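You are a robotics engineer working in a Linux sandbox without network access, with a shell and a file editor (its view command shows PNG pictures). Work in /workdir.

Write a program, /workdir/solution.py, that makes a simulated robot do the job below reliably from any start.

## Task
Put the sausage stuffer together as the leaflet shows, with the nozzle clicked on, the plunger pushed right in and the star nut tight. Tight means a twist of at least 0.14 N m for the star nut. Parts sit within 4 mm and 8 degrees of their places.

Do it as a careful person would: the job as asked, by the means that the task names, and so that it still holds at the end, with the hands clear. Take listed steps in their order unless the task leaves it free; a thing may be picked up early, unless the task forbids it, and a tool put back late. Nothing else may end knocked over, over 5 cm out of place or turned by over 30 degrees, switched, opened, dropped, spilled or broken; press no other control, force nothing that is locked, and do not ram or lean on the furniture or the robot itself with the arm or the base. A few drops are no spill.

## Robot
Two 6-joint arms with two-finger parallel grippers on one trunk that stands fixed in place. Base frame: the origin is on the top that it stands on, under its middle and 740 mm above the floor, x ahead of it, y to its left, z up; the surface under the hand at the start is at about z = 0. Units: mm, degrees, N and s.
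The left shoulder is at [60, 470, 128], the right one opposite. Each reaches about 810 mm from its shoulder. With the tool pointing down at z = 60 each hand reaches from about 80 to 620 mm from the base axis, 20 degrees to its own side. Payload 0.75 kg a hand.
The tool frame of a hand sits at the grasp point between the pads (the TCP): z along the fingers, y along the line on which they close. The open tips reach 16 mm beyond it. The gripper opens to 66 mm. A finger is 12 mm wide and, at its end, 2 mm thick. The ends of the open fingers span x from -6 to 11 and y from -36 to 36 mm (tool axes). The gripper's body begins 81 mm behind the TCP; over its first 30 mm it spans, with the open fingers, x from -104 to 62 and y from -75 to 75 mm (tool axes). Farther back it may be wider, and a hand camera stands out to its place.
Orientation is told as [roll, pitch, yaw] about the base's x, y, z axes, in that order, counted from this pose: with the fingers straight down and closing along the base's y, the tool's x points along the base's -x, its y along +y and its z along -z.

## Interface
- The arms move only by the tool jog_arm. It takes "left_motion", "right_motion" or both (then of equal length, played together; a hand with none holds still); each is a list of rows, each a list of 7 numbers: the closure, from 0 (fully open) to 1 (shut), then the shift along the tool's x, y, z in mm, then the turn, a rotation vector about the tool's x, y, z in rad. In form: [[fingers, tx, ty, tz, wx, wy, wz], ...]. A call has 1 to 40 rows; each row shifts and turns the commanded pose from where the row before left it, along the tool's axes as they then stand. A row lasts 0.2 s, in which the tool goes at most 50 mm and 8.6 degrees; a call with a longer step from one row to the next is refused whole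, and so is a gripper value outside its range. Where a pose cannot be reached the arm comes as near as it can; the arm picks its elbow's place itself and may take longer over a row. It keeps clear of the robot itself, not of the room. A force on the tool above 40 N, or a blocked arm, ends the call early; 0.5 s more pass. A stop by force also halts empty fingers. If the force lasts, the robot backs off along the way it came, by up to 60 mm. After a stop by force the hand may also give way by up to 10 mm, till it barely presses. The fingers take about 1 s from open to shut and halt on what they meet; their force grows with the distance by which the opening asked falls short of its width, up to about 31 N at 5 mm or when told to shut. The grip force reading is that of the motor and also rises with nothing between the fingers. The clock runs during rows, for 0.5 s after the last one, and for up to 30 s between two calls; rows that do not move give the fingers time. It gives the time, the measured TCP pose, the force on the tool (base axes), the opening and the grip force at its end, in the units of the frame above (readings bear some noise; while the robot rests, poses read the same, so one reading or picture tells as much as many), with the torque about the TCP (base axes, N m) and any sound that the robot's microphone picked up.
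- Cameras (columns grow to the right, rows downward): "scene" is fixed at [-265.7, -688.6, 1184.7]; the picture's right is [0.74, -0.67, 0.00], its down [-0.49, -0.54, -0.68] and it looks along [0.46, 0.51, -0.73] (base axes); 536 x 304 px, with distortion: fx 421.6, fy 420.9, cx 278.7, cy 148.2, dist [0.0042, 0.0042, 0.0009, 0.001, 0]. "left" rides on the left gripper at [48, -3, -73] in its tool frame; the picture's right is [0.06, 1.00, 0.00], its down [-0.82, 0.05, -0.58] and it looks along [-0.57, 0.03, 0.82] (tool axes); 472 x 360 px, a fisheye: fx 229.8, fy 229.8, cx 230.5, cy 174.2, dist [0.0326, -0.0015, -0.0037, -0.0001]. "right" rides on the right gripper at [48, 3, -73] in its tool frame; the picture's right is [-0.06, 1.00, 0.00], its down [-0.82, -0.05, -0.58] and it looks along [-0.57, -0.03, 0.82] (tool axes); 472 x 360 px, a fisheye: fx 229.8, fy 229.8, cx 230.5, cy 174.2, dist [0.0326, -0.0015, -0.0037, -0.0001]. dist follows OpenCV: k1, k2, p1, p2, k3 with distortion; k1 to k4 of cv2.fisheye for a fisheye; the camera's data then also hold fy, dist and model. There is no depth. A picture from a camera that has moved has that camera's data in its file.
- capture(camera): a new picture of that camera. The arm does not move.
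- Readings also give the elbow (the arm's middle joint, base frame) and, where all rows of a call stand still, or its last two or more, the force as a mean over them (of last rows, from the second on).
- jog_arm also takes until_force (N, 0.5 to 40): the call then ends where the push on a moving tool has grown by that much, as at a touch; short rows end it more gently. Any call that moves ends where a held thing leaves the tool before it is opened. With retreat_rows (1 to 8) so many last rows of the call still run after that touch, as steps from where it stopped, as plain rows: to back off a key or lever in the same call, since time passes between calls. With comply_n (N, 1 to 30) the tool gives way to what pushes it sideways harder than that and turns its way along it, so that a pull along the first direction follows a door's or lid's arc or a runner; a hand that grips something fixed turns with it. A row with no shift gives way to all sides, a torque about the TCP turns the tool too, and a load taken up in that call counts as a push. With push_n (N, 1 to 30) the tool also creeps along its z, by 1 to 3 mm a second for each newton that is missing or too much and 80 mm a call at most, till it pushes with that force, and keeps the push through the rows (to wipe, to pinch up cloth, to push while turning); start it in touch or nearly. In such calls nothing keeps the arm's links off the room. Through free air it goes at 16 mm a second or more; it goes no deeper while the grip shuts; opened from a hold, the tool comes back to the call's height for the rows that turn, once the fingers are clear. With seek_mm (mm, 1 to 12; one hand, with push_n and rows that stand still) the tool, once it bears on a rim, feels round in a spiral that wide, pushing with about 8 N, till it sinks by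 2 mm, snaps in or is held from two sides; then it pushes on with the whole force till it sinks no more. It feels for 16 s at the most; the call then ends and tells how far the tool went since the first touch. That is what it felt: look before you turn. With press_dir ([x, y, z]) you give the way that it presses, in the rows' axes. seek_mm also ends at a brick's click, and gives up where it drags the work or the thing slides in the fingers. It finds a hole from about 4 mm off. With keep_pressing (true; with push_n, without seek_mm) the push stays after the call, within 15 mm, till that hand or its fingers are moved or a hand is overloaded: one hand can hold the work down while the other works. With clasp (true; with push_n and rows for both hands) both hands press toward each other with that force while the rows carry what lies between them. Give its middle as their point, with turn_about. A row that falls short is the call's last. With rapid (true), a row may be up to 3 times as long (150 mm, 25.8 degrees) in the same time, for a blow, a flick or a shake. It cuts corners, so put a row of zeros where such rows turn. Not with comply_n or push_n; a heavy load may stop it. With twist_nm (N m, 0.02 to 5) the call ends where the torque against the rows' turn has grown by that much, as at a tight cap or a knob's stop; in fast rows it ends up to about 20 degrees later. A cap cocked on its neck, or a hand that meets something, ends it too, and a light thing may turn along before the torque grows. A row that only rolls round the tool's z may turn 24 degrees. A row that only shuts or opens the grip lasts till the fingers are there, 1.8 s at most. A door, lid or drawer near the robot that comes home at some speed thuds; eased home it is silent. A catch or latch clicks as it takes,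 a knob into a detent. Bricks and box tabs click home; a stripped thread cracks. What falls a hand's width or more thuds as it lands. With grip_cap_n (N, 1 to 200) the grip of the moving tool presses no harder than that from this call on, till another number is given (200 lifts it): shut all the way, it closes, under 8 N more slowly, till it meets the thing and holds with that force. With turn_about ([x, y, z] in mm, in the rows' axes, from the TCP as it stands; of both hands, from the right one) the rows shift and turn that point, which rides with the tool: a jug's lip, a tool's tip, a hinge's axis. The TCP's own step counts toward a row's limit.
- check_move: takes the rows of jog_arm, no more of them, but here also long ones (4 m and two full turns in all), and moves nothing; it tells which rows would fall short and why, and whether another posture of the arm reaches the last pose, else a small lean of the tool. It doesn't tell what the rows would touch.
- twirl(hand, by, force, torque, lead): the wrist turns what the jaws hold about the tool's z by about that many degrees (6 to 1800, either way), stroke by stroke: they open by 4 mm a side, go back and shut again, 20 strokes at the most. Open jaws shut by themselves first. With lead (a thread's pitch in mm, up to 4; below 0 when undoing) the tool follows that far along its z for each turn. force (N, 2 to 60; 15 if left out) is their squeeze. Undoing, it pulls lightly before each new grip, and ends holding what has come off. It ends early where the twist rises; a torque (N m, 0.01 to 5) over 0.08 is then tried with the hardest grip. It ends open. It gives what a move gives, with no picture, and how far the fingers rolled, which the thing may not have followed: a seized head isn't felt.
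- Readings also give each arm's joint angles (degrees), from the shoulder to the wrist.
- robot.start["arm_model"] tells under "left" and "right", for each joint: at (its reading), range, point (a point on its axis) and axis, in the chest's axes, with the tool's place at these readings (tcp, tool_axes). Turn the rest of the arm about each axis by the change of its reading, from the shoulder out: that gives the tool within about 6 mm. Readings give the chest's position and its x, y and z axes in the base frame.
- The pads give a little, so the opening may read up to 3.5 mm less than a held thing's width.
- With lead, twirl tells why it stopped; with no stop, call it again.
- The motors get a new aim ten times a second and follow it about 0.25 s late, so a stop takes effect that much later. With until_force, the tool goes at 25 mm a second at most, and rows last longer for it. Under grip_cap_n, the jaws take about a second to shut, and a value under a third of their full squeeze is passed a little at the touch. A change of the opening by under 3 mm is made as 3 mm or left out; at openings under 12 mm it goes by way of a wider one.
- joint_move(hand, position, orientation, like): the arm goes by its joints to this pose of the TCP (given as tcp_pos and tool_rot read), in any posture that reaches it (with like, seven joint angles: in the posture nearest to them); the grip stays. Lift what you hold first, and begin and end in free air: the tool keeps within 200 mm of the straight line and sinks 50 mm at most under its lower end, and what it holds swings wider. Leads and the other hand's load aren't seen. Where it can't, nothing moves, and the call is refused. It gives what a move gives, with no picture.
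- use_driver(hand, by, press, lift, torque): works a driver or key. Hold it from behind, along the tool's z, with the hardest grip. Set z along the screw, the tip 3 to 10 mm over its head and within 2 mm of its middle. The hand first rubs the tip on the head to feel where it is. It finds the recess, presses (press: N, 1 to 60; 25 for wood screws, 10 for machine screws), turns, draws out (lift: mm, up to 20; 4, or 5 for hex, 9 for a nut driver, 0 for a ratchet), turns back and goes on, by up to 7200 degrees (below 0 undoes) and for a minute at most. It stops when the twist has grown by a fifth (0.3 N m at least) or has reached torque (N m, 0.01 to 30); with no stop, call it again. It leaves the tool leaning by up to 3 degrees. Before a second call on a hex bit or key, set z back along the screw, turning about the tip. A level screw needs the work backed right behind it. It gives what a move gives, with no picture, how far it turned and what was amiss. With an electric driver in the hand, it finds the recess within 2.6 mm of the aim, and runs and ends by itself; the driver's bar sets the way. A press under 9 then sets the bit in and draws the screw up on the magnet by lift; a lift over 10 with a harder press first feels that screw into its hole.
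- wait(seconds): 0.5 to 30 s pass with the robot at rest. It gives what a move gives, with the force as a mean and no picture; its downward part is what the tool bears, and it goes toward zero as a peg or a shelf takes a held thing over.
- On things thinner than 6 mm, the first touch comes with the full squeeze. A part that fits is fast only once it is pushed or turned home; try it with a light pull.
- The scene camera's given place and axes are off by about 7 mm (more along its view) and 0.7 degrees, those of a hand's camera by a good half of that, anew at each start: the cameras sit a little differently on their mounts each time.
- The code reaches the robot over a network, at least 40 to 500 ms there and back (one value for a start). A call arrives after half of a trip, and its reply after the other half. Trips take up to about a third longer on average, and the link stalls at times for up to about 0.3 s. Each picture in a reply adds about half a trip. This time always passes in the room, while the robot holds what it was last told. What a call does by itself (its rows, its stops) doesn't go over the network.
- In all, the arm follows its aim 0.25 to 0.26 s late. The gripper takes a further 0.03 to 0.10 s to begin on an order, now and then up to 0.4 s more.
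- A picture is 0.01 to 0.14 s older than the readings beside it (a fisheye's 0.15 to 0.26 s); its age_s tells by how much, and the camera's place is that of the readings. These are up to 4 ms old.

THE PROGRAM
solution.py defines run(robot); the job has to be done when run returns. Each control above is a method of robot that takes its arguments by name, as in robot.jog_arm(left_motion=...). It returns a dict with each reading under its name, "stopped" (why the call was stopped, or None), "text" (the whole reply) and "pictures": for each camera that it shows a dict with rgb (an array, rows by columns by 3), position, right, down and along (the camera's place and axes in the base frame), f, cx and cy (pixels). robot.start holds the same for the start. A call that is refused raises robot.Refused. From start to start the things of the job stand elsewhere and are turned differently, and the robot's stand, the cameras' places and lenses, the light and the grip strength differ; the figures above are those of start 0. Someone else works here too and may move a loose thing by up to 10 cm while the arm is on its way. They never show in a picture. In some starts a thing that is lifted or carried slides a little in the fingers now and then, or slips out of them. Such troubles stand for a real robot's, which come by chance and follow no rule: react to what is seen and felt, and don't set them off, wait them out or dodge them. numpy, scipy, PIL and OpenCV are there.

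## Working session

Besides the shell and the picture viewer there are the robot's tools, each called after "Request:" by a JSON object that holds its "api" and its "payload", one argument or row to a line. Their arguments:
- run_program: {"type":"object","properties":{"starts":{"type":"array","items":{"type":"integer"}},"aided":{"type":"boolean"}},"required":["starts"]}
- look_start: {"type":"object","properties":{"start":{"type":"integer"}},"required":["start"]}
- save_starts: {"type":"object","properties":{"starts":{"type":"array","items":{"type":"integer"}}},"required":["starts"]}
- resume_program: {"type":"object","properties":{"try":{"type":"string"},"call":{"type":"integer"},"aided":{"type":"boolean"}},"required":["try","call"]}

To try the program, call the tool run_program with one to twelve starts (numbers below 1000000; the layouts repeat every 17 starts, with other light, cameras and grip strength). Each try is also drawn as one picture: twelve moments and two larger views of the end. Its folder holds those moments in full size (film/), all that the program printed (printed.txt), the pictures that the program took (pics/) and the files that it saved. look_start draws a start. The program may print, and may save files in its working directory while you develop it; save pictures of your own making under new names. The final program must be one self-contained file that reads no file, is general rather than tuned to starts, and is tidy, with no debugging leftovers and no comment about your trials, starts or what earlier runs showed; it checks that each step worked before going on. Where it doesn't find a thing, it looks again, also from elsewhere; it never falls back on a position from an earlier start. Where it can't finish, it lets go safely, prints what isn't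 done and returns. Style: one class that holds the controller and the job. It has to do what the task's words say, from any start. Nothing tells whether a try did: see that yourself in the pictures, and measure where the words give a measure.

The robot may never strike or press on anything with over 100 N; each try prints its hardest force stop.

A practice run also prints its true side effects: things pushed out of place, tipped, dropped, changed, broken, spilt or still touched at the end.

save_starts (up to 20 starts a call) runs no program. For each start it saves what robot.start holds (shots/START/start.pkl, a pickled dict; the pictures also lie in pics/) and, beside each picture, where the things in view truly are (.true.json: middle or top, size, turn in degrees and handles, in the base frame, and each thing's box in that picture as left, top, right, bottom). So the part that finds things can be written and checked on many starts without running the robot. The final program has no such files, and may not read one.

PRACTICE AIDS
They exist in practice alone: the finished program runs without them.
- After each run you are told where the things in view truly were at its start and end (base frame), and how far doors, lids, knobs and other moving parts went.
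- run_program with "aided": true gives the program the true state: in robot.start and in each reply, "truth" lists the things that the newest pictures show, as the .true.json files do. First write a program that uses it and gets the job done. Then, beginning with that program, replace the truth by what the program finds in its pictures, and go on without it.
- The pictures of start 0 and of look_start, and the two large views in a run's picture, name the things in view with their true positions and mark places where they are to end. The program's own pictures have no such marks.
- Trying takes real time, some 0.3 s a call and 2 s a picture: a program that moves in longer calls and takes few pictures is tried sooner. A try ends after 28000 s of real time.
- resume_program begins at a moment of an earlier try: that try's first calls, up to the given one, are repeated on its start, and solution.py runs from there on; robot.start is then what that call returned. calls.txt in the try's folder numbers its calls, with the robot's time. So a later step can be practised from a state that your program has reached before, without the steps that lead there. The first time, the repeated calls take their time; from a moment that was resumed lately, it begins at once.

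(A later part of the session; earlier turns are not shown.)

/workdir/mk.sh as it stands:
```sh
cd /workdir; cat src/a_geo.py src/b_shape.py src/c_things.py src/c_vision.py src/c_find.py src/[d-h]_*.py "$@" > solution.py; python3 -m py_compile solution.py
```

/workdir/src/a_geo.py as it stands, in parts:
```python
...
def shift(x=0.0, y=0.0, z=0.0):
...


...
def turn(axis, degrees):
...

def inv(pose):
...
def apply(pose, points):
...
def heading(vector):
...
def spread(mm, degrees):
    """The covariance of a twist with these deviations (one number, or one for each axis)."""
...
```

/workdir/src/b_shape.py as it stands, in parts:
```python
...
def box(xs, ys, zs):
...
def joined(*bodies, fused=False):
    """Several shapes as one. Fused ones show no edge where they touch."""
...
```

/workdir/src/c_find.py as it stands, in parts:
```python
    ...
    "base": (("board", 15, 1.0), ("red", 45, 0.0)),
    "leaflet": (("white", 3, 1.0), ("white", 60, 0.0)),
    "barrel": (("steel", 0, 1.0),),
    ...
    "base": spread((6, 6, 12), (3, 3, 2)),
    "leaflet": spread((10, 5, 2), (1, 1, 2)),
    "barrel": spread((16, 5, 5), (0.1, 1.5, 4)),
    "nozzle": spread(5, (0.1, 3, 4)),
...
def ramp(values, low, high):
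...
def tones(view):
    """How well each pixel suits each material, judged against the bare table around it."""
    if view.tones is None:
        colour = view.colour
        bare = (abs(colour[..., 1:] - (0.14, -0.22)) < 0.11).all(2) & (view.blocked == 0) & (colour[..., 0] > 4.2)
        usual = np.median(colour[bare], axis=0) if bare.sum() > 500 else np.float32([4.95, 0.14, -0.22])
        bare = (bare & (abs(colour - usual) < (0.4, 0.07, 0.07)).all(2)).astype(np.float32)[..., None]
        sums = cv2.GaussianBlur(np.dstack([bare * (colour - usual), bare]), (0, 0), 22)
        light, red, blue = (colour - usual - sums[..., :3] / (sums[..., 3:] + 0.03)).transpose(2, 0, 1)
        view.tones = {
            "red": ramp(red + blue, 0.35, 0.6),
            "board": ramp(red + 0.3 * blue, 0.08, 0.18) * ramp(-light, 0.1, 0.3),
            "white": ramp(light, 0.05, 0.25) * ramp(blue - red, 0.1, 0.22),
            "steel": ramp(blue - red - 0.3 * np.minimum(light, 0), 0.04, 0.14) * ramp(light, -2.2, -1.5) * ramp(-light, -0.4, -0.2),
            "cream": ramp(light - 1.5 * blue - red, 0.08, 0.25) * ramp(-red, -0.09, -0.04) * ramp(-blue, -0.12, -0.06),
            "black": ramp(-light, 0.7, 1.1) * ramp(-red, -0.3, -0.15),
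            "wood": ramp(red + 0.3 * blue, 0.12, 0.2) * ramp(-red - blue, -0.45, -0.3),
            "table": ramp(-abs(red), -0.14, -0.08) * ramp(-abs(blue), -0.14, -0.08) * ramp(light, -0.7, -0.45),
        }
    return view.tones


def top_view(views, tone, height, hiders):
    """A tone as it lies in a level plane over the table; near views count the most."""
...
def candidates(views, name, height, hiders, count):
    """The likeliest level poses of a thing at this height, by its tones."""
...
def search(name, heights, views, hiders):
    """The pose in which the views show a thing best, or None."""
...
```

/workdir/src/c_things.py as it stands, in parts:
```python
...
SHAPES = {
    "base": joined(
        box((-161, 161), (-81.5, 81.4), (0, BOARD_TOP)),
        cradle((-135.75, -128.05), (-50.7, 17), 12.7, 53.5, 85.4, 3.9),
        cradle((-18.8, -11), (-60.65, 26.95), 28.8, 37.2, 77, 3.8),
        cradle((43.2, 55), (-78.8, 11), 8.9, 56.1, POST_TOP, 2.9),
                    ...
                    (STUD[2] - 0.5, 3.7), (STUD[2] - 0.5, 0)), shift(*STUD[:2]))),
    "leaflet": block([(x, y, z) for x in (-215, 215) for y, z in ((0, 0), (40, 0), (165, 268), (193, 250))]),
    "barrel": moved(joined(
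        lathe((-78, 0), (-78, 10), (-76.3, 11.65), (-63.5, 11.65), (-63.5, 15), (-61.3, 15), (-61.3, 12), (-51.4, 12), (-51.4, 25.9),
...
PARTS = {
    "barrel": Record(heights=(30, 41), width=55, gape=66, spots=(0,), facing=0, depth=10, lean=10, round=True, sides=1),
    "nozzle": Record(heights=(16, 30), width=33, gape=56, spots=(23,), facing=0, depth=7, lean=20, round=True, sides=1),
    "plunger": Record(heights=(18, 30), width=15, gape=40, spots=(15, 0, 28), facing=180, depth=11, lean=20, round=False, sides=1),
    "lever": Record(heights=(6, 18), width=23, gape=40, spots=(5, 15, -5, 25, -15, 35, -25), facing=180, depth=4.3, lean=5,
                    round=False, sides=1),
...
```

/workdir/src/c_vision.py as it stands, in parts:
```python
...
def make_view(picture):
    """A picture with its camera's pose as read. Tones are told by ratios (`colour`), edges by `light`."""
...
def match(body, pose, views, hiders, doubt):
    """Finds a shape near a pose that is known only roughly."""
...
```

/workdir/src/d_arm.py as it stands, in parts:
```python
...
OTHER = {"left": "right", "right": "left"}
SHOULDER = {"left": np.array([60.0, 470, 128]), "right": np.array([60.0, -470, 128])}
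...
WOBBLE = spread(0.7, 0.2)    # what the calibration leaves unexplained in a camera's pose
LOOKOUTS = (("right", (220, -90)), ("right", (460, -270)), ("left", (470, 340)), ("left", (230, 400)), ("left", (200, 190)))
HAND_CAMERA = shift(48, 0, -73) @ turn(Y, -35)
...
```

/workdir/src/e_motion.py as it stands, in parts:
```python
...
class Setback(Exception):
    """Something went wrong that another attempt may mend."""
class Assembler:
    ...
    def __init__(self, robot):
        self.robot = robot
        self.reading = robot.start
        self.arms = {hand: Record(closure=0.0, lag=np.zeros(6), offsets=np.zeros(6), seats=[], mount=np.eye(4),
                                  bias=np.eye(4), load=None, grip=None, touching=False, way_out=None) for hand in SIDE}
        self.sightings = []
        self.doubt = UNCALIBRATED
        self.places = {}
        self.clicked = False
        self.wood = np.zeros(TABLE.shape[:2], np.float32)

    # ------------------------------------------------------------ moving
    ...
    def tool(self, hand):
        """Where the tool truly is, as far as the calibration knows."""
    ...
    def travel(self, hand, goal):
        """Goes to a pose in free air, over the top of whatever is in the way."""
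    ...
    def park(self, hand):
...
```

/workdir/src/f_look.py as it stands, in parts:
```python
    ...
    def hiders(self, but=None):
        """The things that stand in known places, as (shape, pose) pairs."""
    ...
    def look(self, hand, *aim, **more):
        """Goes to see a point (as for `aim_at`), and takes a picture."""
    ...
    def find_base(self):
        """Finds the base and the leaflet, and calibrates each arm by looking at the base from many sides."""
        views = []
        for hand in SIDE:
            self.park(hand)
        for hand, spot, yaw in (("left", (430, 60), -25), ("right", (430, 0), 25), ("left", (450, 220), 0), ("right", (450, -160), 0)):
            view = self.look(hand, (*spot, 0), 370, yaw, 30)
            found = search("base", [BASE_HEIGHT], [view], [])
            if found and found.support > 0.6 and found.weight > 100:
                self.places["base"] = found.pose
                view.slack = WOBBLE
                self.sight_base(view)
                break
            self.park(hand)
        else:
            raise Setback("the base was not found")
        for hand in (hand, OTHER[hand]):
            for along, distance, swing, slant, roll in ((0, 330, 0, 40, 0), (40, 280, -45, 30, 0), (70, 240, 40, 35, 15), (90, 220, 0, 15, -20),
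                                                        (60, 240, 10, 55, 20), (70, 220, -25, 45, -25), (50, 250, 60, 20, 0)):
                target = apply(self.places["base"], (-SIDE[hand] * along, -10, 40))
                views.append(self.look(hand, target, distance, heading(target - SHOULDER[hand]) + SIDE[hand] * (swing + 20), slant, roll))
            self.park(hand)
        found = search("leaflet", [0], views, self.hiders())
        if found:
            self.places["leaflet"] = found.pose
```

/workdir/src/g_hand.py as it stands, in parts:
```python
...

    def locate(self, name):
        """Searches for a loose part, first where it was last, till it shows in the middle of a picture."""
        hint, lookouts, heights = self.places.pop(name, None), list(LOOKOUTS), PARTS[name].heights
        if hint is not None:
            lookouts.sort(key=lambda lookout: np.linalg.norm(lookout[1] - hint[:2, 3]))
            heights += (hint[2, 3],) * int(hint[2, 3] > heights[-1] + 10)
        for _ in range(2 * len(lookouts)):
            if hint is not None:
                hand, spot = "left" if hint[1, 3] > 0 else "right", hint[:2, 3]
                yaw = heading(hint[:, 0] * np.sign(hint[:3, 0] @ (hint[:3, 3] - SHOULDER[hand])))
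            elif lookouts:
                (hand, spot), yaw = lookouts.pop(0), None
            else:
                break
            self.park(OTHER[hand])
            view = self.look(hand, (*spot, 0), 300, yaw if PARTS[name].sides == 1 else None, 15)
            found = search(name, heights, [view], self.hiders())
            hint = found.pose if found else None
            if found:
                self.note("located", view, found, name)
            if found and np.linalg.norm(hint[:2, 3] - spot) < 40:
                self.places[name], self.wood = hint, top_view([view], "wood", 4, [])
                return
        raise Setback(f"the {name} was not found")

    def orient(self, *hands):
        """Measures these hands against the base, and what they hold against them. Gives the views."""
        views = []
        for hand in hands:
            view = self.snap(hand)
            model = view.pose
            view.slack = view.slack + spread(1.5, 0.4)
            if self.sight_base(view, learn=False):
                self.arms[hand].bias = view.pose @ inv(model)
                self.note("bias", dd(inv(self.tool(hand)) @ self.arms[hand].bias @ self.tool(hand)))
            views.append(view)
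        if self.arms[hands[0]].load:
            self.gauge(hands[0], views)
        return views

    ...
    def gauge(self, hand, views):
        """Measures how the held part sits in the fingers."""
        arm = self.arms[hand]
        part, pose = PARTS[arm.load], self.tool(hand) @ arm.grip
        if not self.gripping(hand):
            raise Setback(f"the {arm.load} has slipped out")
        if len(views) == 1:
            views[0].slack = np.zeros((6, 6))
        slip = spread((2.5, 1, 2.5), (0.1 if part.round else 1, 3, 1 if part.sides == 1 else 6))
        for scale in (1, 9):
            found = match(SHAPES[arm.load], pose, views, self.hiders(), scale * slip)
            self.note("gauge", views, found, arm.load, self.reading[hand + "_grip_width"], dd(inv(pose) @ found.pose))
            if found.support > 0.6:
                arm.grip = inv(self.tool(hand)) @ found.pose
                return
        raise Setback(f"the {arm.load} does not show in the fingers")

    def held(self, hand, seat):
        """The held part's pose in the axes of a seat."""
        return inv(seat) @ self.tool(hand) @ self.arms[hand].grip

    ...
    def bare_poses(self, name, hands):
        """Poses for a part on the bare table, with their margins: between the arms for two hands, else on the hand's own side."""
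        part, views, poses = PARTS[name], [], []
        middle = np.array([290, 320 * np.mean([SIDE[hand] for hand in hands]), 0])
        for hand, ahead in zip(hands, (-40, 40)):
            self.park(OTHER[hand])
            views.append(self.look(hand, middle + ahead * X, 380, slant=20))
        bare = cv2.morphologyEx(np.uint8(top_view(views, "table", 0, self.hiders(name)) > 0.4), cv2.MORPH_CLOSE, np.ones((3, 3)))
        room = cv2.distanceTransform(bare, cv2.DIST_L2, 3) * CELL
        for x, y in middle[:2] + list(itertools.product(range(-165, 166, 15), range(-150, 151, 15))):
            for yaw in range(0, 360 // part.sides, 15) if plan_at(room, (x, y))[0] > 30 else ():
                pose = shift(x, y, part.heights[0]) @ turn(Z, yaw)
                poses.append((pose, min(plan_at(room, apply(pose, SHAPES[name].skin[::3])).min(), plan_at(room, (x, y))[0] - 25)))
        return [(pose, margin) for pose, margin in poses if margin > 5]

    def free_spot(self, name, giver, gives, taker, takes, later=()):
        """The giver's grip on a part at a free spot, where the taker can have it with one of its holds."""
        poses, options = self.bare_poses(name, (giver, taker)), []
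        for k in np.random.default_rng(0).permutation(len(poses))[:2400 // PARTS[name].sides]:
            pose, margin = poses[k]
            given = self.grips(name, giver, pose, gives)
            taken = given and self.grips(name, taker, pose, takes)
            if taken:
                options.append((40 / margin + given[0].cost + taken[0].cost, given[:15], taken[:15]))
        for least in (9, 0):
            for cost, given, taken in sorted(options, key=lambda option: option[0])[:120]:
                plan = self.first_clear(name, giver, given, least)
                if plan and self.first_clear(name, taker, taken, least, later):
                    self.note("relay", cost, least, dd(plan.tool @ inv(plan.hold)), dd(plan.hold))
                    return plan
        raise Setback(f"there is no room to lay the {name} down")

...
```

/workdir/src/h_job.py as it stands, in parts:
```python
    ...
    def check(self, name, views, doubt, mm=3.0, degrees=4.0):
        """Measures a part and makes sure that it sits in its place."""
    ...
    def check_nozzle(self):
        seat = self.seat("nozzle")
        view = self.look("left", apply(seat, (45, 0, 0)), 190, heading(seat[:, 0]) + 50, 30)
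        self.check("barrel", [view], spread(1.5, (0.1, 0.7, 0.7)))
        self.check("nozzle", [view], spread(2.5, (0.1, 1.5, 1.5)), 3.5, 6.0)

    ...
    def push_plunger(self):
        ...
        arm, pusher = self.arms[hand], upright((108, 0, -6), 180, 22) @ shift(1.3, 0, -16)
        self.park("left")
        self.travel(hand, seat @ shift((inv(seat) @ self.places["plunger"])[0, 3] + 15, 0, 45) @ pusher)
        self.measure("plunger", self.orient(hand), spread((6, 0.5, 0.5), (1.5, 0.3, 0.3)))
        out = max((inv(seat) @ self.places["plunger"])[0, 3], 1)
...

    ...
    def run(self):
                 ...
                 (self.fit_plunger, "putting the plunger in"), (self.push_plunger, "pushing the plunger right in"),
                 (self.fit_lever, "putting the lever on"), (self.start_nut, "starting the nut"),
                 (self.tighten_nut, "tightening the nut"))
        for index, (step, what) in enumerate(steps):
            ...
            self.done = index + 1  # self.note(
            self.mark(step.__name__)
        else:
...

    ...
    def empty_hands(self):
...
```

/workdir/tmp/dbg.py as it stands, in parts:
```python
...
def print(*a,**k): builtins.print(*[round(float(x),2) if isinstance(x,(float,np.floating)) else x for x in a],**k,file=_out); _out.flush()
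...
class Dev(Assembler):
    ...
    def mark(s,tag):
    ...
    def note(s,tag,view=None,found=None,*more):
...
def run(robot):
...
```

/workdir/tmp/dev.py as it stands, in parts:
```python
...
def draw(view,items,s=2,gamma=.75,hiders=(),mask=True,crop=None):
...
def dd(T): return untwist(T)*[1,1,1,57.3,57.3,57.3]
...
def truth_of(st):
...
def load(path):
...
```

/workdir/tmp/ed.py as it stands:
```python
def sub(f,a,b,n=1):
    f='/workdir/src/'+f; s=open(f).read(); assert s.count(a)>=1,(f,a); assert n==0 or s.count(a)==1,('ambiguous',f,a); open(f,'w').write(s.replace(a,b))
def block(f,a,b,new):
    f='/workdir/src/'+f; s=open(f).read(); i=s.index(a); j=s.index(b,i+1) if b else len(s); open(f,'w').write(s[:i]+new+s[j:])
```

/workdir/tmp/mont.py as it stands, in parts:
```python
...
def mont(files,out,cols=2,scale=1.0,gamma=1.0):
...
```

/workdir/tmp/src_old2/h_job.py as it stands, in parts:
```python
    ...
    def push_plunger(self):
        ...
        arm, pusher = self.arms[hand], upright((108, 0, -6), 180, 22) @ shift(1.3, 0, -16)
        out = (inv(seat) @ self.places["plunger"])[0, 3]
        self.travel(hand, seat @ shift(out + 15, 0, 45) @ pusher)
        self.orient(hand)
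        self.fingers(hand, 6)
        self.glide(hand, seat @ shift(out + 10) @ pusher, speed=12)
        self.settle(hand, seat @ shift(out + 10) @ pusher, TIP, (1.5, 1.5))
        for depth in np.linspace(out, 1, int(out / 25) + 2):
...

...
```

```bash
cd /workdir; cat > tmp/e1.py <<'E'
exec(open('/workdir/tmp/ed.py').read())
block('g_hand.py','    def locate(self','    def orient','''    def locate(self, name):
        """Searches for a loose part, first where it was last, till it shows in the middle of a picture."""
        hint, heights = self.places.pop(name, None), PARTS[name].heights
        lookouts = [(hand, spot + self.chance.uniform(-70, 70, 2)) for hand, spot in 2 * LOOKOUTS]
        if hint is not None:
            lookouts.sort(key=lambda lookout: np.linalg.norm(lookout[1] - hint[:2, 3]))
            heights += (hint[2, 3],) * int(hint[2, 3] > heights[-1] + 10)
        for count in range(2 * len(lookouts)):
            if hint is None and not lookouts:
                break
            hand, spot = lookouts.pop(0) if hint is None else ("left" if hint[1, 3] > 0 else "right", hint[:2, 3])
            way = np.r_[spot, 0] - SHOULDER[hand]
            if hint is not None and PARTS[name].sides == 1:    # a long part fits between the fingers lengthwise
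                way = hint[:3, 0] * np.sign(hint[:3, 0] @ way)
            self.park(OTHER[hand])
            view = self.look(hand, (*spot, 0), 300, heading(way) + min(count, 3) * self.chance.uniform(-10, 10), 15)
            found = search(name, heights, [view], self.hiders())
            hint = found.pose if found else None
            if found:
                self.note("located", view, found, name)
            if found and np.linalg.norm(hint[:2, 3] - spot) < 40:
                self.places[name], self.wood = hint, top_view([view], "wood", 4, [])
                return
        raise Setback(f"the {name} was not found")

''')
block('g_hand.py','        for scale in (1, 9):','    def held(self','''        found = match(SHAPES[arm.load], pose, views, self.hiders(), slip)
        self.note("gauge", views, found, arm.load, self.reading[hand + "_grip_width"], dd(inv(pose) @ found.pose))
        if found.support < 0.7:
            farther = match(SHAPES[arm.load], pose, views, self.hiders(), 9 * slip)
            self.note("gauge9", views, farther, arm.load, self.reading[hand + "_grip_width"], dd(inv(pose) @ farther.pose))
            found = farther if farther.support > found.support + 0.06 else found
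        if found.support < 0.45:
            raise Setback(f"the {arm.load} does not show in the fingers")
        arm.grip = inv(self.tool(hand)) @ found.pose

''')
sub('g_hand.py','pose = shift(x, y, part.heights[0]) @ turn(Z, yaw)','pose = shift(x, y, -SHAPES[name].skin[:, 2].min()) @ turn(Z, yaw)')
sub('g_hand.py','for k in np.random.default_rng(0).permutation(len(poses))','for k in self.chance.permutation(len(poses))')
sub('d_arm.py','''        self.clicked = False
''','''        self.clicked = False
        self.chance = np.random.default_rng(0)    # varies the viewpoints, so that a second search sees something new
''')
sub('d_arm.py','("left", (200, 190)))','("left", (180, 180)))')
sub('h_job.py','''        self.park("left")
        self.travel(hand, seat @ shift((inv(seat) @ self.places["plunger"])[0, 3] + 15, 0, 45) @ pusher)
''','''        out = (inv(seat) @ self.places["plunger"])[0, 3]
        if out < 1.6:
            return
        self.park("left")
        self.travel(hand, seat @ shift(out + 15, 0, 45) @ pusher)
''')
sub('h_job.py','''                 (self.fit_lever, "putting the lever on"), (self.start_nut, "starting the nut"),
                 (self.tighten_nut, "tightening the nut"))''','''                 (self.fit_lever, "putting the lever on"), (self.push_plunger, "checking the plunger"),
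                 (self.start_nut, "starting the nut"), (self.tighten_nut, "tightening the nut"))''')
sub('h_job.py','self.check("barrel", [view], spread(1.5, (0.1, 0.7, 0.7)))','self.check("barrel", [view], spread(1.5, (0.1, 0.7, 0.7)), 4.0)')
sub('h_job.py','self.mark(step.__name__)','self.mark(step.__name__ + "2" * (index == 9))')
E
python3 tmp/e1.py; cat > tmp/y1.py <<'E'
exec(open('/workdir/tmp/dev.py').read())
import glob
for r in sorted(glob.glob('/workdir/runs/03[013]_start*')):
    s=pickle.load(open(r+'/state_survey.pkl','rb')); L=s['places'].get('leaflet')
    print(r[14:], None if L is None else (apply(L,(0,96,134)).round(),round(heading(L[:,0]))), [n for n in PARTS if n not in s['places']])
E
python3 tmp/y1.py
```

```text
030_start1 (array([715., -10., 131.]), -88) []
030_start10 (array([673., 130., 136.]), -84) []
030_start3 (array([675.,  53., 138.]), -82) []
030_start4 (array([615., 171., 135.]), -86) []
030_start6 (array([658.,  85., 136.]), -82) []
030_start8 (array([707., 210., 137.]), -90) []
031_start11 (array([653.,  61., 139.]), -91) []
031_start12 (array([661., 262., 132.]), -76) []
031_start14 (array([706., 136., 135.]), -90) []
031_start16 (array([707., 144., 136.]), -90) []
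031_start17 (array([713., 126., 131.]), -88) []
031_start19 (array([693., 202., 137.]), -92) []
033_start20 (array([674.,  53., 137.]), -82) []
033_start21 (array([617., 170., 133.]), -86) ['barrel']
033_start22 (array([621., 259., 136.]), -76) []
033_start24 (array([652., 175., 134.]), -91) []
033_start25 (array([713., 212., 132.]), -88) []
033_start29 None []
033_start30 (array([614.,  78., 138.]), -96) []
033_start32 (array([601.,  19., 137.]), -90) []Traceback (most recent call last):
  File "/workdir/tmp/e1.py", line 41, in <module>
    sub('d_arm.py','''        self.clicked = False
    ~~~^^^^^^^^^^^^^^^^^^^^^^^^^^^^^^^^^^^^^^^^^^^
    ''','''        self.clicked = False
    ^^^^^^^^^^^^^^^^^^^^^^^^^^^^^^^^^^^
            self.chance = np.random.default_rng(0)    # varies the viewpoints, so that a second search sees something new
            ^^^^^^^^^^^^^^^^^^^^^^^^^^^^^^^^^^^^^^^^^^^^^^^^^^^^^^^^^^^^^^^^^^^^^^^^^^^^^^^^^^^^^^^^^^^^^^^^^^^^^^^^^^^^^
    ''')
    ^^^^
  File "<string>", line 2, in sub
AssertionError: ('/workdir/src/d_arm.py', '        self.clicked = False\n')
```

```bash
cd /workdir; grep -n "clicked = False" src/*.py; python3 - <<'E'
s=open('/workdir/tmp/e1.py').read()
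i=s.index("sub('d_arm.py','''        self.clicked"); s="exec(open('/workdir/tmp/ed.py').read())\n"+s[i:].replace("sub('d_arm.py','''        self.clicked","sub('e_motion.py','''        self.clicked")
open('/workdir/tmp/e2.py','w').write(s)
E
python3 tmp/e2.py; sh mk.sh; cat tmp/dev.py; cat > tmp/y2.py <<'E'
exec(open('/workdir/tmp/dev.py').read())
ims=[]
for r in ('033_start22','033_start29'):
    d=pickle.load(open(f'/workdir/runs/{r}/log.pkl','rb'))
    L=d['places'].get('leaflet')
    for k in (0,1,2,8,9,12):
        v=d['views'][k]
        ims.append(draw(v,[] if L is None else [(SHAPES['leaflet'],L)],1,mask=False))
mont(ims,'/workdir/tmp/a.png',4)
E
python3 tmp/y2.py
```

```text
src/e_motion.py:20:        self.clicked = False
import sys,pickle,glob,time
sys.path.insert(0,'/workdir/tmp')
from mont import mont
ORDER=['a_geo','b_shape','c_things','c_vision','c_find','d_arm','e_motion','f_look','g_hand','h_job']
import os
for _f in ORDER:
    if os.path.exists(f'/workdir/src/{_f}.py') and _f<'e': exec(compile(open(f'/workdir/src/{_f}.py').read(),_f,'exec'))
exec(compile(''.join(open(f'/workdir/src/{_f}.py').read() for _f in ORDER if _f>='e' and os.path.exists(f'/workdir/src/{_f}.py')),'cls','exec'))
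np.set_printoptions(suppress=True,linewidth=200,precision=2)
def draw(view,items,s=2,gamma=.75,hiders=(),mask=True,crop=None):
    im=cv2.resize(np.ascontiguousarray(view.lens['rgb'][:,:,::-1]),None,fx=s,fy=s,interpolation=cv2.INTER_CUBIC)
    im=(255*(im/255.)**gamma).astype(np.uint8)
    if mask:
        b=cv2.resize(view.blocked,None,fx=s,fy=s,interpolation=cv2.INTER_NEAREST); im[(b-cv2.erode(b,np.ones((2,2))))>0]=(255,0,255)
    for k,(m,T) in enumerate(items):
        v=seen_edges(view,m,T,[it for j,it in enumerate(items) if j!=k]+list(hiders))
        for p in v.pixels: cv2.circle(im,tuple(np.round(((p+.5)*s-.5)*16).astype(int)),int(6+2*s),[(0,255,0),(255,255,0),(0,255,255),(255,128,0)][k%4],-1,cv2.LINE_AA,4)
    if crop is not None:
        c,r=crop; c=project(view,apply(inv(view.pose),c)); r=np.ones(2,int)*r
        x,y=np.clip(c,r,np.array([472,360])-r).astype(int); im=im[(y-r[1])*s:(y+r[1])*s,(x-r[0])*s:(x+r[0])*s]
    return np.ascontiguousarray(im[::-1,::-1])
def readpose(r,h): return frame(Rotation.from_euler('xyz',r[h+'_tool_rot'],degrees=True).as_matrix(),r[h+'_tcp_pos'])@turn(Y,180)
def dd(T): return untwist(T)*[1,1,1,57.3,57.3,57.3]
import json
NAMES={'stuffer barrel':'barrel','plunger':'plunger','stuffer lever':'lever','sausage nozzle':'nozzle','star nut':'nut','leaflet':'leaflet'}
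def truth_of(st):
    out={}
    for f in glob.glob(f'/workdir/shots/{st%17}/pics/*.true.json'):
        for t in json.load(open(f))['things']: out[NAMES.get(t['name'],t['name'])]=t
    return out
def load(path):
    d=pickle.load(open(path,'rb'))
    for v in d['views']:
        w=make_view(v.lens); v.colour,v.light=w.colour,w.light
    return d
HEIGHT=dict(barrel=42,nozzle=30,plunger=32,lever=10,nut=11,leaflet=0)
def rect(v,T,xs,ys,s=10,plane=None):
    eye=apply(inv(T),v.pose[:3,3]); 
    side=unit(np.cross(X,eye*[0,1,1])) if plane is None else plane
    gx,gy=np.meshgrid(np.arange(xs[0],xs[1],1/s),np.arange(ys[0],ys[1],1/s))
    P=gx[...,None]*X+gy[...,None]*side
    im=cv2.remap(np.ascontiguousarray(v.lens['rgb'][:,:,::-1]),project(v,apply(inv(v.pose)@T,P)).astype(np.float32),None,cv2.INTER_CUBIC)
    for x in range(int(np.ceil(xs[0]/5))*5,xs[1],5):
        c=int((x-xs[0])*s); im[:12 if x%10 else 22,c]=(0,0,255); im[-12:,c]=(0,0,255); im[::6,c]=(0,255,0)
        if x%10==0: cv2.putText(im,str(x),(c+2,32),0,.45,(0,0,255),1)
    for y in range(int(np.ceil(ys[0]/5))*5,ys[1],5):
        im[int((y-ys[0])*s),::6]=(0,255,0)
    cv2.putText(im,'eye %d %d'%(eye[0],np.hypot(*eye[1:])),(5,im.shape[0]-18),0,.5,(0,0,0),1)
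    return im
def ray(v,px,py,s=1,off=(0,0)):
    """ray (camera axes) of a pixel in the rotated, scaled viewer picture"""
    u=471-(off[0]+(px+.5)/s-.5); w=359-(off[1]+(py+.5)/s-.5); L=v.lens
    p=cv2.fisheye.undistortPoints(np.array([[[u,w]]],float),np.array([[L['f'],0,L['cx']],[0,L['fy'],L['cy']],[0,0,1]]),np.array(L['dist'][:4],float))[0,0]
    return unit(np.r_[p,1])
def hit(v,T,r,axis,val):
    C=inv(T)@v.pose; d=C[:3,:3]@r; return C[:3,3]+d*(val-C[axis,3])/d[axis]
```

View /workdir/tmp/a.png

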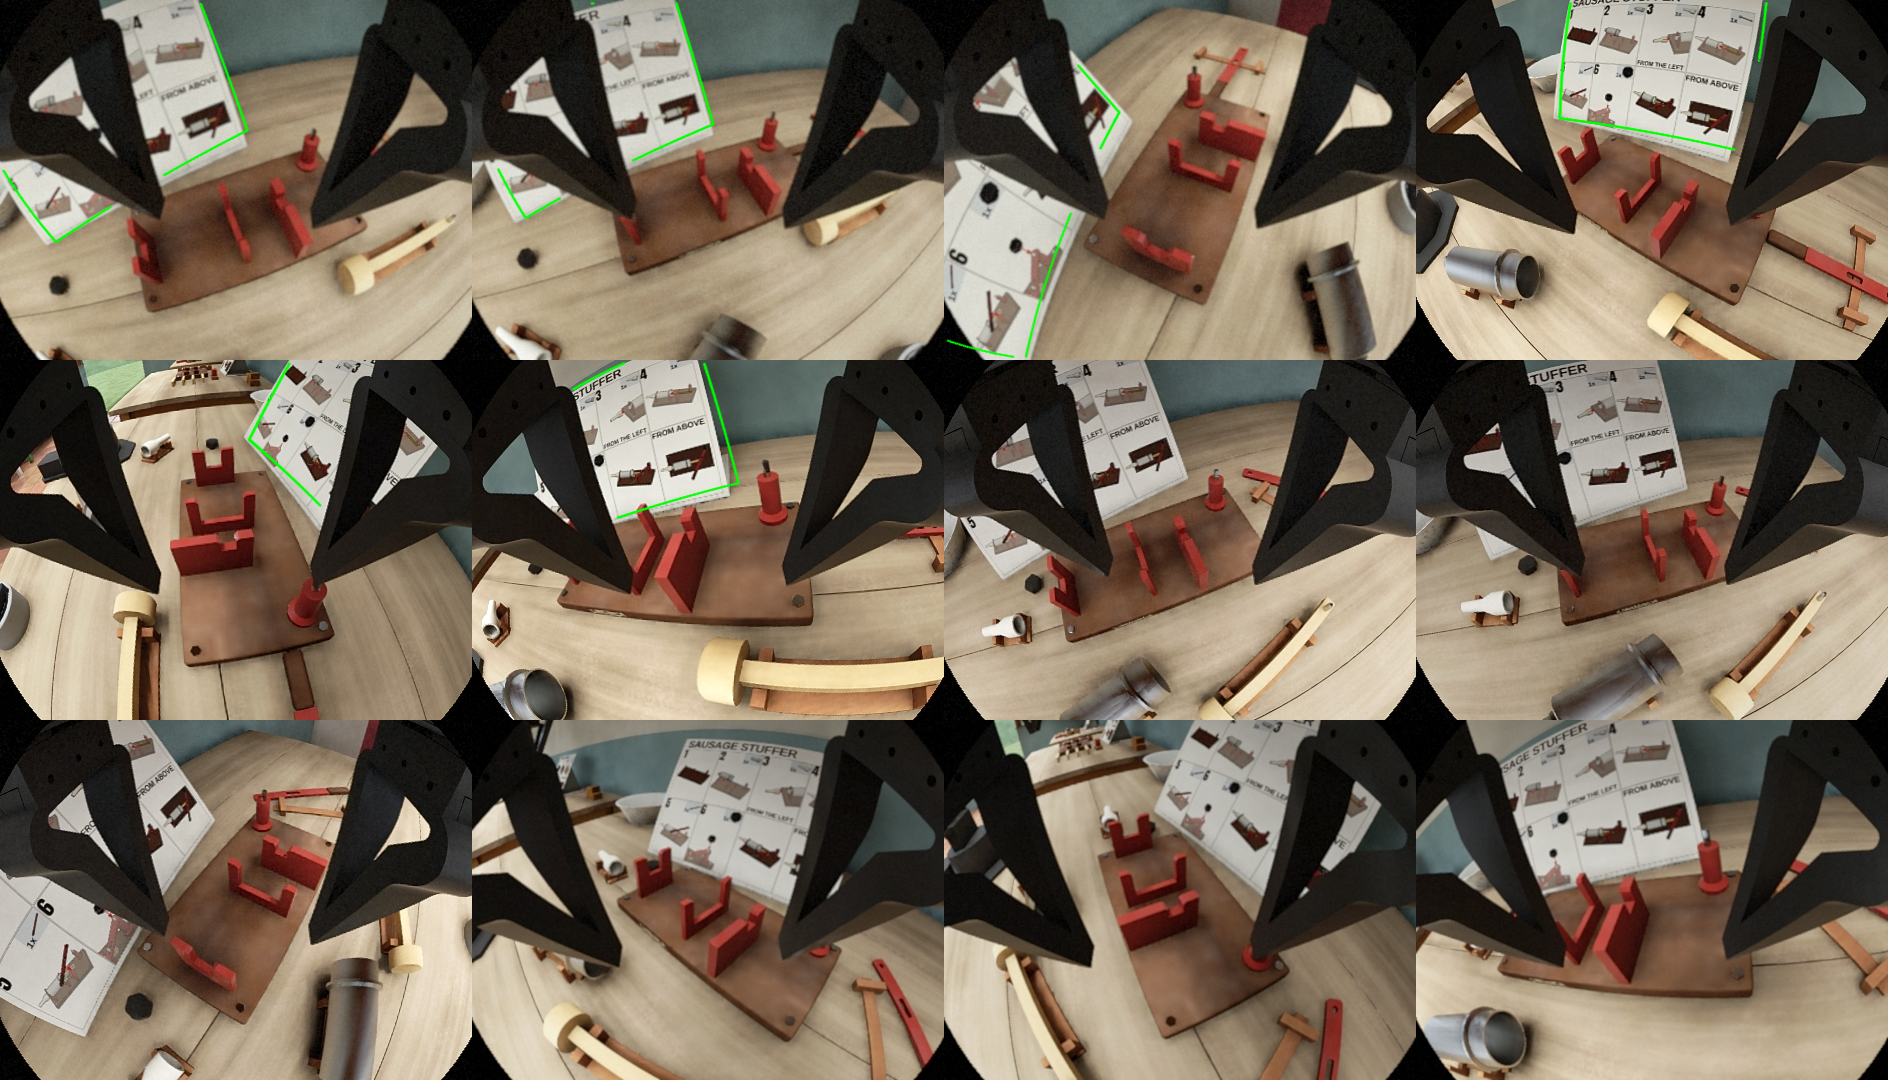

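```bash
cd /workdir; cat > tmp/e1.py <<'E'
exec(open('/workdir/tmp/ed.py').read())
sub('c_find.py','''"leaflet": (("white", 3, 1.0), ("white", 60, 0.0)),''','''"leaflet": (("paper", 3, 1.0), ("paper", 60, 0.0)),''')
sub('c_find.py','''            "steel":''','''            "paper": ramp(light, -0.7, -0.4) * ramp(blue - red, 0.1, 0.22) * ramp(red, -0.3, -0.22),
            "steel":''')
E
python3 tmp/e1.py; cat > tmp/y3.py <<'E'
exec(open('/workdir/tmp/dev.py').read())
for r in sys.argv[1:]:
    d=pickle.load(open(f'/workdir/runs/{r}/log.pkl','rb')); views=d['views'][:15]
    for v in views:
        w=make_view(v.lens); v.colour,v.light=w.colour,w.light
    hid=[(SHAPES['base'],d['places']['base'])]
    t=truth_of(int(r.split('start')[1]))['leaflet']
    T=np.array(t.get('middle',t.get('top')))
    def show(L): return '%s %.1f'%((apply(L,(0,96,134))-T).round()[:2],heading(L[:,0])-t['turn_deg'] if 'turn_deg' in t else heading(L[:,0]))
    t0=time.time()
    f=search('leaflet',[0],views,hid)
    c=candidates(views,'leaflet',0,hid,1)
    out=[r,'single',f and show(f.pose),'cand',c and show(c[0])]
    if c:
        m=match(SHAPES['leaflet'],c[0],views[::2],hid,spread((12,12,1),(0.5,0.5,3))); out+=['multi',show(m.pose),round(m.support,2)]
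    print(*out,round(time.time()-t0))
E
python3 -c "
exec(open('/workdir/tmp/dev.py').read()); print(truth_of(5)['leaflet'])"; python3 tmp/y3.py 033_start22 033_start29 031_start12 030_start1 030_start4 033_start21 033_start25 031_start17 033_start30 031_start14 031_start19 033_start32
```

```text
{'name': 'leaflet', 'centre': [589.0, 257.0, 133.0], 'size': [420.0, 193.0, 265.0], 'yaw': -82.0, 'tilt': 0, 'foot_top_z': [0.0, 265.0], 'box': [7, 128, 234, 361]}Traceback (most recent call last):
  File "/workdir/tmp/y3.py", line 13, in <module>
    out=[r,'single',f and show(f.pose),'cand',c and show(c[0])]
                          ~~~~^^^^^^^^
  File "/workdir/tmp/y3.py", line 9, in show
    def show(L): return '%s %.1f'%((apply(L,(0,96,134))-T).round()[:2],heading(L[:,0])-t['turn_deg'] if 'turn_deg' in t else heading(L[:,0]))
                                    ~~~~~~~~~~~~~~~~~~~^~
TypeError: unsupported operand type(s) for -: 'float' and 'NoneType'
```

```bash
cd /workdir; sed -i "s/T=np.array(t.get('middle',t.get('top')))/T=np.array(t['centre'])/; s/-t\['turn_deg'\] if 'turn_deg' in t else heading(L\[:,0\])/-t['yaw']/" tmp/y3.py; python3 tmp/y3.py 033_start22 033_start29 031_start12 030_start1 030_start4 033_start21 033_start25 031_start17 033_start30 031_start14 031_start19 033_start32
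```

```text
033_start22 single [10. 11.] 0.8 cand [10. 10.] 1.0 multi [13. 12.] 1.9 0.68 5
033_start29 single [-1.  9.] 1.7 cand [-3. 10.] 0.0 multi [-0.  8.] 1.8 0.83 5
031_start12 single [-2. 10.] 1.3 cand [-3. 13.] 0.0 multi [-0.  8.] 1.4 0.75 5
030_start1 single [ 8. 14.] -0.4 cand [3. 4.] 2.0 multi [ 1. -2.] 0.6 0.54 6
030_start4 single [18. 15.] 5.5 cand [1. 8.] 0.0 multi [-0.  9.] -1.2 0.71 6
033_start21 single [ 8. 13.] 5.2 cand [1. 5.] 0.0 multi [-0.  8.] -0.5 0.78 6Traceback (most recent call last):
  File "/workdir/tmp/y3.py", line 7, in <module>
    t=truth_of(int(r.split('start')[1]))['leaflet']
      ~~~~~~~~~~~~~~~~~~~~~~~~~~~~~~~~~~^^^^^^^^^^^
KeyError: 'leaflet'
```

```bash
cd /workdir; cat > tmp/y3.py <<'E'
exec(open('/workdir/tmp/dev.py').read())
for r in sorted(glob.glob('/workdir/runs/03[013]_start*')+glob.glob('/workdir/runs/027_start*')):
    d=pickle.load(open(f'{r}/log.pkl','rb')); views=d['views'][:15]
    for v in views:
        w=make_view(v.lens); v.colour,v.light=w.colour,w.light
    hid=[(SHAPES['base'],d['places']['base'])]
    t=truth_of(int(r.split('start')[1])).get('leaflet',dict(centre=[0,0,0],yaw=0))
    c=candidates(views,'leaflet',0,hid,1)
    print(r[14:],c and ((apply(c[0],(0,96,134))-t['centre']).round()[:2],round(heading(c[0][:,0])-t['yaw'])),d['places']['base'][:2,3].round(),end=' | ')
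E
python3 tmp/y3.py | sed 's/array//g; s/  */ /g'
```

```text
027_start13 (([ 0., 12.]), 0) [385. -3.] | 027_start15 (([-1., -3.]), 0) [335. -59.] | 027_start4 (([1., 5.]), 0) [339. 47.] | 027_start5 (([10., 10.]), 1) [392. 97.] | 027_start7 (([651., 172.]), -93) [437. 145.] | 027_start9 (([-21., 60.]), -22) [442. 47.] | 030_start1 (([3., 4.]), 2) [444. 49.] | 030_start10 (([-8., 4.]), 1) [434. 44.] | 030_start3 (([-13., -3.]), 0) [429. 42.] | 030_start4 (([1., 8.]), 0) [339. 46.] | 030_start6 (([-3., 6.]), -1) [433. 49.] | 030_start8 (([702., 198.]), -90) [443. 145.] | 031_start11 (([-1., 0.]), 0) [435. 42.] | 031_start12 (([-3., 13.]), 0) [432. 147.] | 031_start14 (([-3., 15.]), 2) [437. 51.] | 031_start16 (([702., 144.]), -90) [438. 141.] | 031_start17 (([-1., 3.]), -1) [436. 44.] | 031_start19 (([-1., -2.]), -1) [437. 140.] | 033_start20 (([-10., -6.]), 0) [429. 42.] | 033_start21 (([1., 5.]), 0) [338. 45.] | 033_start22 (([10., 10.]), 1) [392. 96.] | 033_start24 (([651., 172.]), -93) [437. 145.] | 033_start25 (([702., 201.]), -90) [443. 145.] | 033_start29 (([-3., 10.]), 0) [432. 147.] | 033_start30 (([ 0., 12.]), 0) [385. -4.] | 033_start32 (([-1., -3.]), 0) [335. -59.] | 
```

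```bash
cd /workdir; cat > tmp/y4.py <<'E'
exec(open('/workdir/tmp/dev.py').read())
d=pickle.load(open(f'/workdir/runs/027_start9/log.pkl','rb')); views=d['views'][:15]
for v in views:
    w=make_view(v.lens); v.colour,v.light=w.colour,w.light
hid=[(SHAPES['base'],d['places']['base'])]
print(truth_of(9)['leaflet'])
c=candidates(views,'leaflet',0,hid,3); print([(apply(x,(0,96,134)),heading(x[:,0])) for x in c])
ims=[draw(views[k],[(SHAPES['leaflet'],c[0])],1,mask=False) for k in (0,2,8,12)]
for h in (3,60): ims.append(cv2.resize(cv2.cvtColor(np.uint8(255*top_view(views,'paper',h,hid)).T[::-1,::-1].copy(),cv2.COLOR_GRAY2BGR),(472,360)))
mont(ims,'/workdir/tmp/a.png',3)
E
python3 tmp/y4.py
```

```text
{'name': 'leaflet', 'centre': [682.0, 111.0, 133.0], 'size': [420.0, 193.0, 265.0], 'yaw': -86.0, 'tilt': 0, 'foot_top_z': [0.0, 265.0], 'box': [45, 173, 239, 337]}
[(array([661.3 , 171.33, 134.  ]), np.float64(-108.0)), (array([653.73, 137.15, 134.  ]), np.float64(-105.00000000000001)), (array([689.87, 125.02, 134.  ]), np.float64(-87.0))]
```

View /workdir/tmp/a.png

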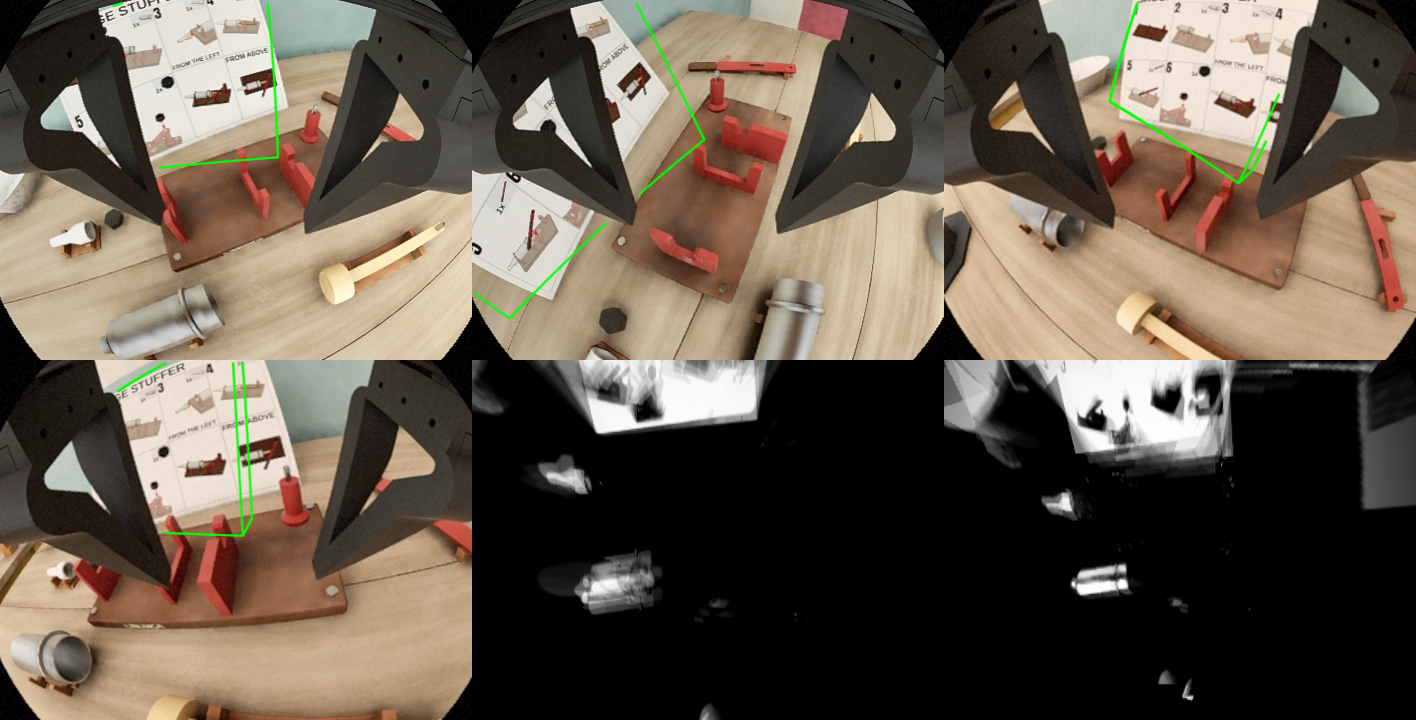

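```bash
cd /workdir; cat > tmp/e1.py <<'E'
exec(open('/workdir/tmp/ed.py').read())
sub('c_things.py','''    "leaflet": block([(x, y, z) for x in (-215, 215) for y, z in ((0, 0), (40, 0), (165, 268), (193, 250))]),
''','''    "leaflet": joined(block([(x, y, z) for x in (-215, 215) for y, z in ((0, 0), (40, 0), (165, 268), (193, 250))]),
                      box((-215, 215), (40, 193), (0, 1))),
''')
sub('c_find.py','''    "leaflet": spread((10, 5, 2), (1, 1, 2)),
''','')
sub('f_look.py','''        found = search("leaflet", [0], views, self.hiders())
        if found:
            self.places["leaflet"] = found.pose
''','''        for pose in candidates(views, "leaflet", 0, self.hiders(), 1):
            self.places["leaflet"] = pose
''')
E
python3 tmp/e1.py; python3 tmp/y3.py | sed 's/array//g; s/  */ /g'
```

```text
027_start13 (([ 0., 12.]), 0) [385. -3.] | 027_start15 (([-1., -3.]), 0) [335. -59.] | 027_start4 (([1., 8.]), 0) [339. 47.] | 027_start5 (([10., 10.]), 1) [392. 97.] | 027_start7 (([651., 175.]), -93) [437. 145.] | 027_start9 (([ 8., 11.]), -1) [442. 47.] | 030_start1 (([3., 4.]), 2) [444. 49.] | 030_start10 (([-8., 4.]), 1) [434. 44.] | 030_start3 (([-13., -6.]), 0) [429. 42.] | 030_start4 (([1., 8.]), 0) [339. 46.] | 030_start6 (([-6., 9.]), -1) [433. 49.] | 030_start8 (([702., 204.]), -90) [443. 145.] | 031_start11 (([-4., 3.]), 0) [435. 42.] | 031_start12 (([-3., 13.]), 0) [432. 147.] | 031_start14 (([-6., 15.]), 2) [437. 51.] | 031_start16 (([702., 147.]), -90) [438. 141.] | 031_start17 (([-1., 3.]), -1) [436. 44.] | 031_start19 (([-1., 1.]), -1) [437. 140.] | 033_start20 (([-13., -6.]), 0) [429. 42.] | 033_start21 (([1., 5.]), 0) [338. 45.] | 033_start22 (([10., 10.]), 1) [392. 96.] | 033_start24 (([651., 172.]), -93) [437. 145.] | 033_start25 (([702.,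 204.]), -90) [443. 145.] | 033_start29 (([-3., 10.]), 0) [432. 147.] | 033_start30 (([-3., 9.]), 0) [385. -4.] | 033_start32 (([-4., -3.]), 0) [335. -59.] | 
```

```bash
cd /workdir; cat > tmp/xa.py <<'E'
def script(a):
    done=set(); orig=a.fetch
    def fetch(name,hand,goals):
        orig(name,hand,goals)
        if name not in done:
            done.add(name); print('Setback INJECT lay down',name); a.empty_hands(); orig(name,hand,goals)
    type(a).fetch=lambda s,*k: fetch(*k)
    a.run()
E
sh mk.sh tmp/dbg.py tmp/xa.py; rm -rf runs/00* runs/01*
```

```text
(no output)
```

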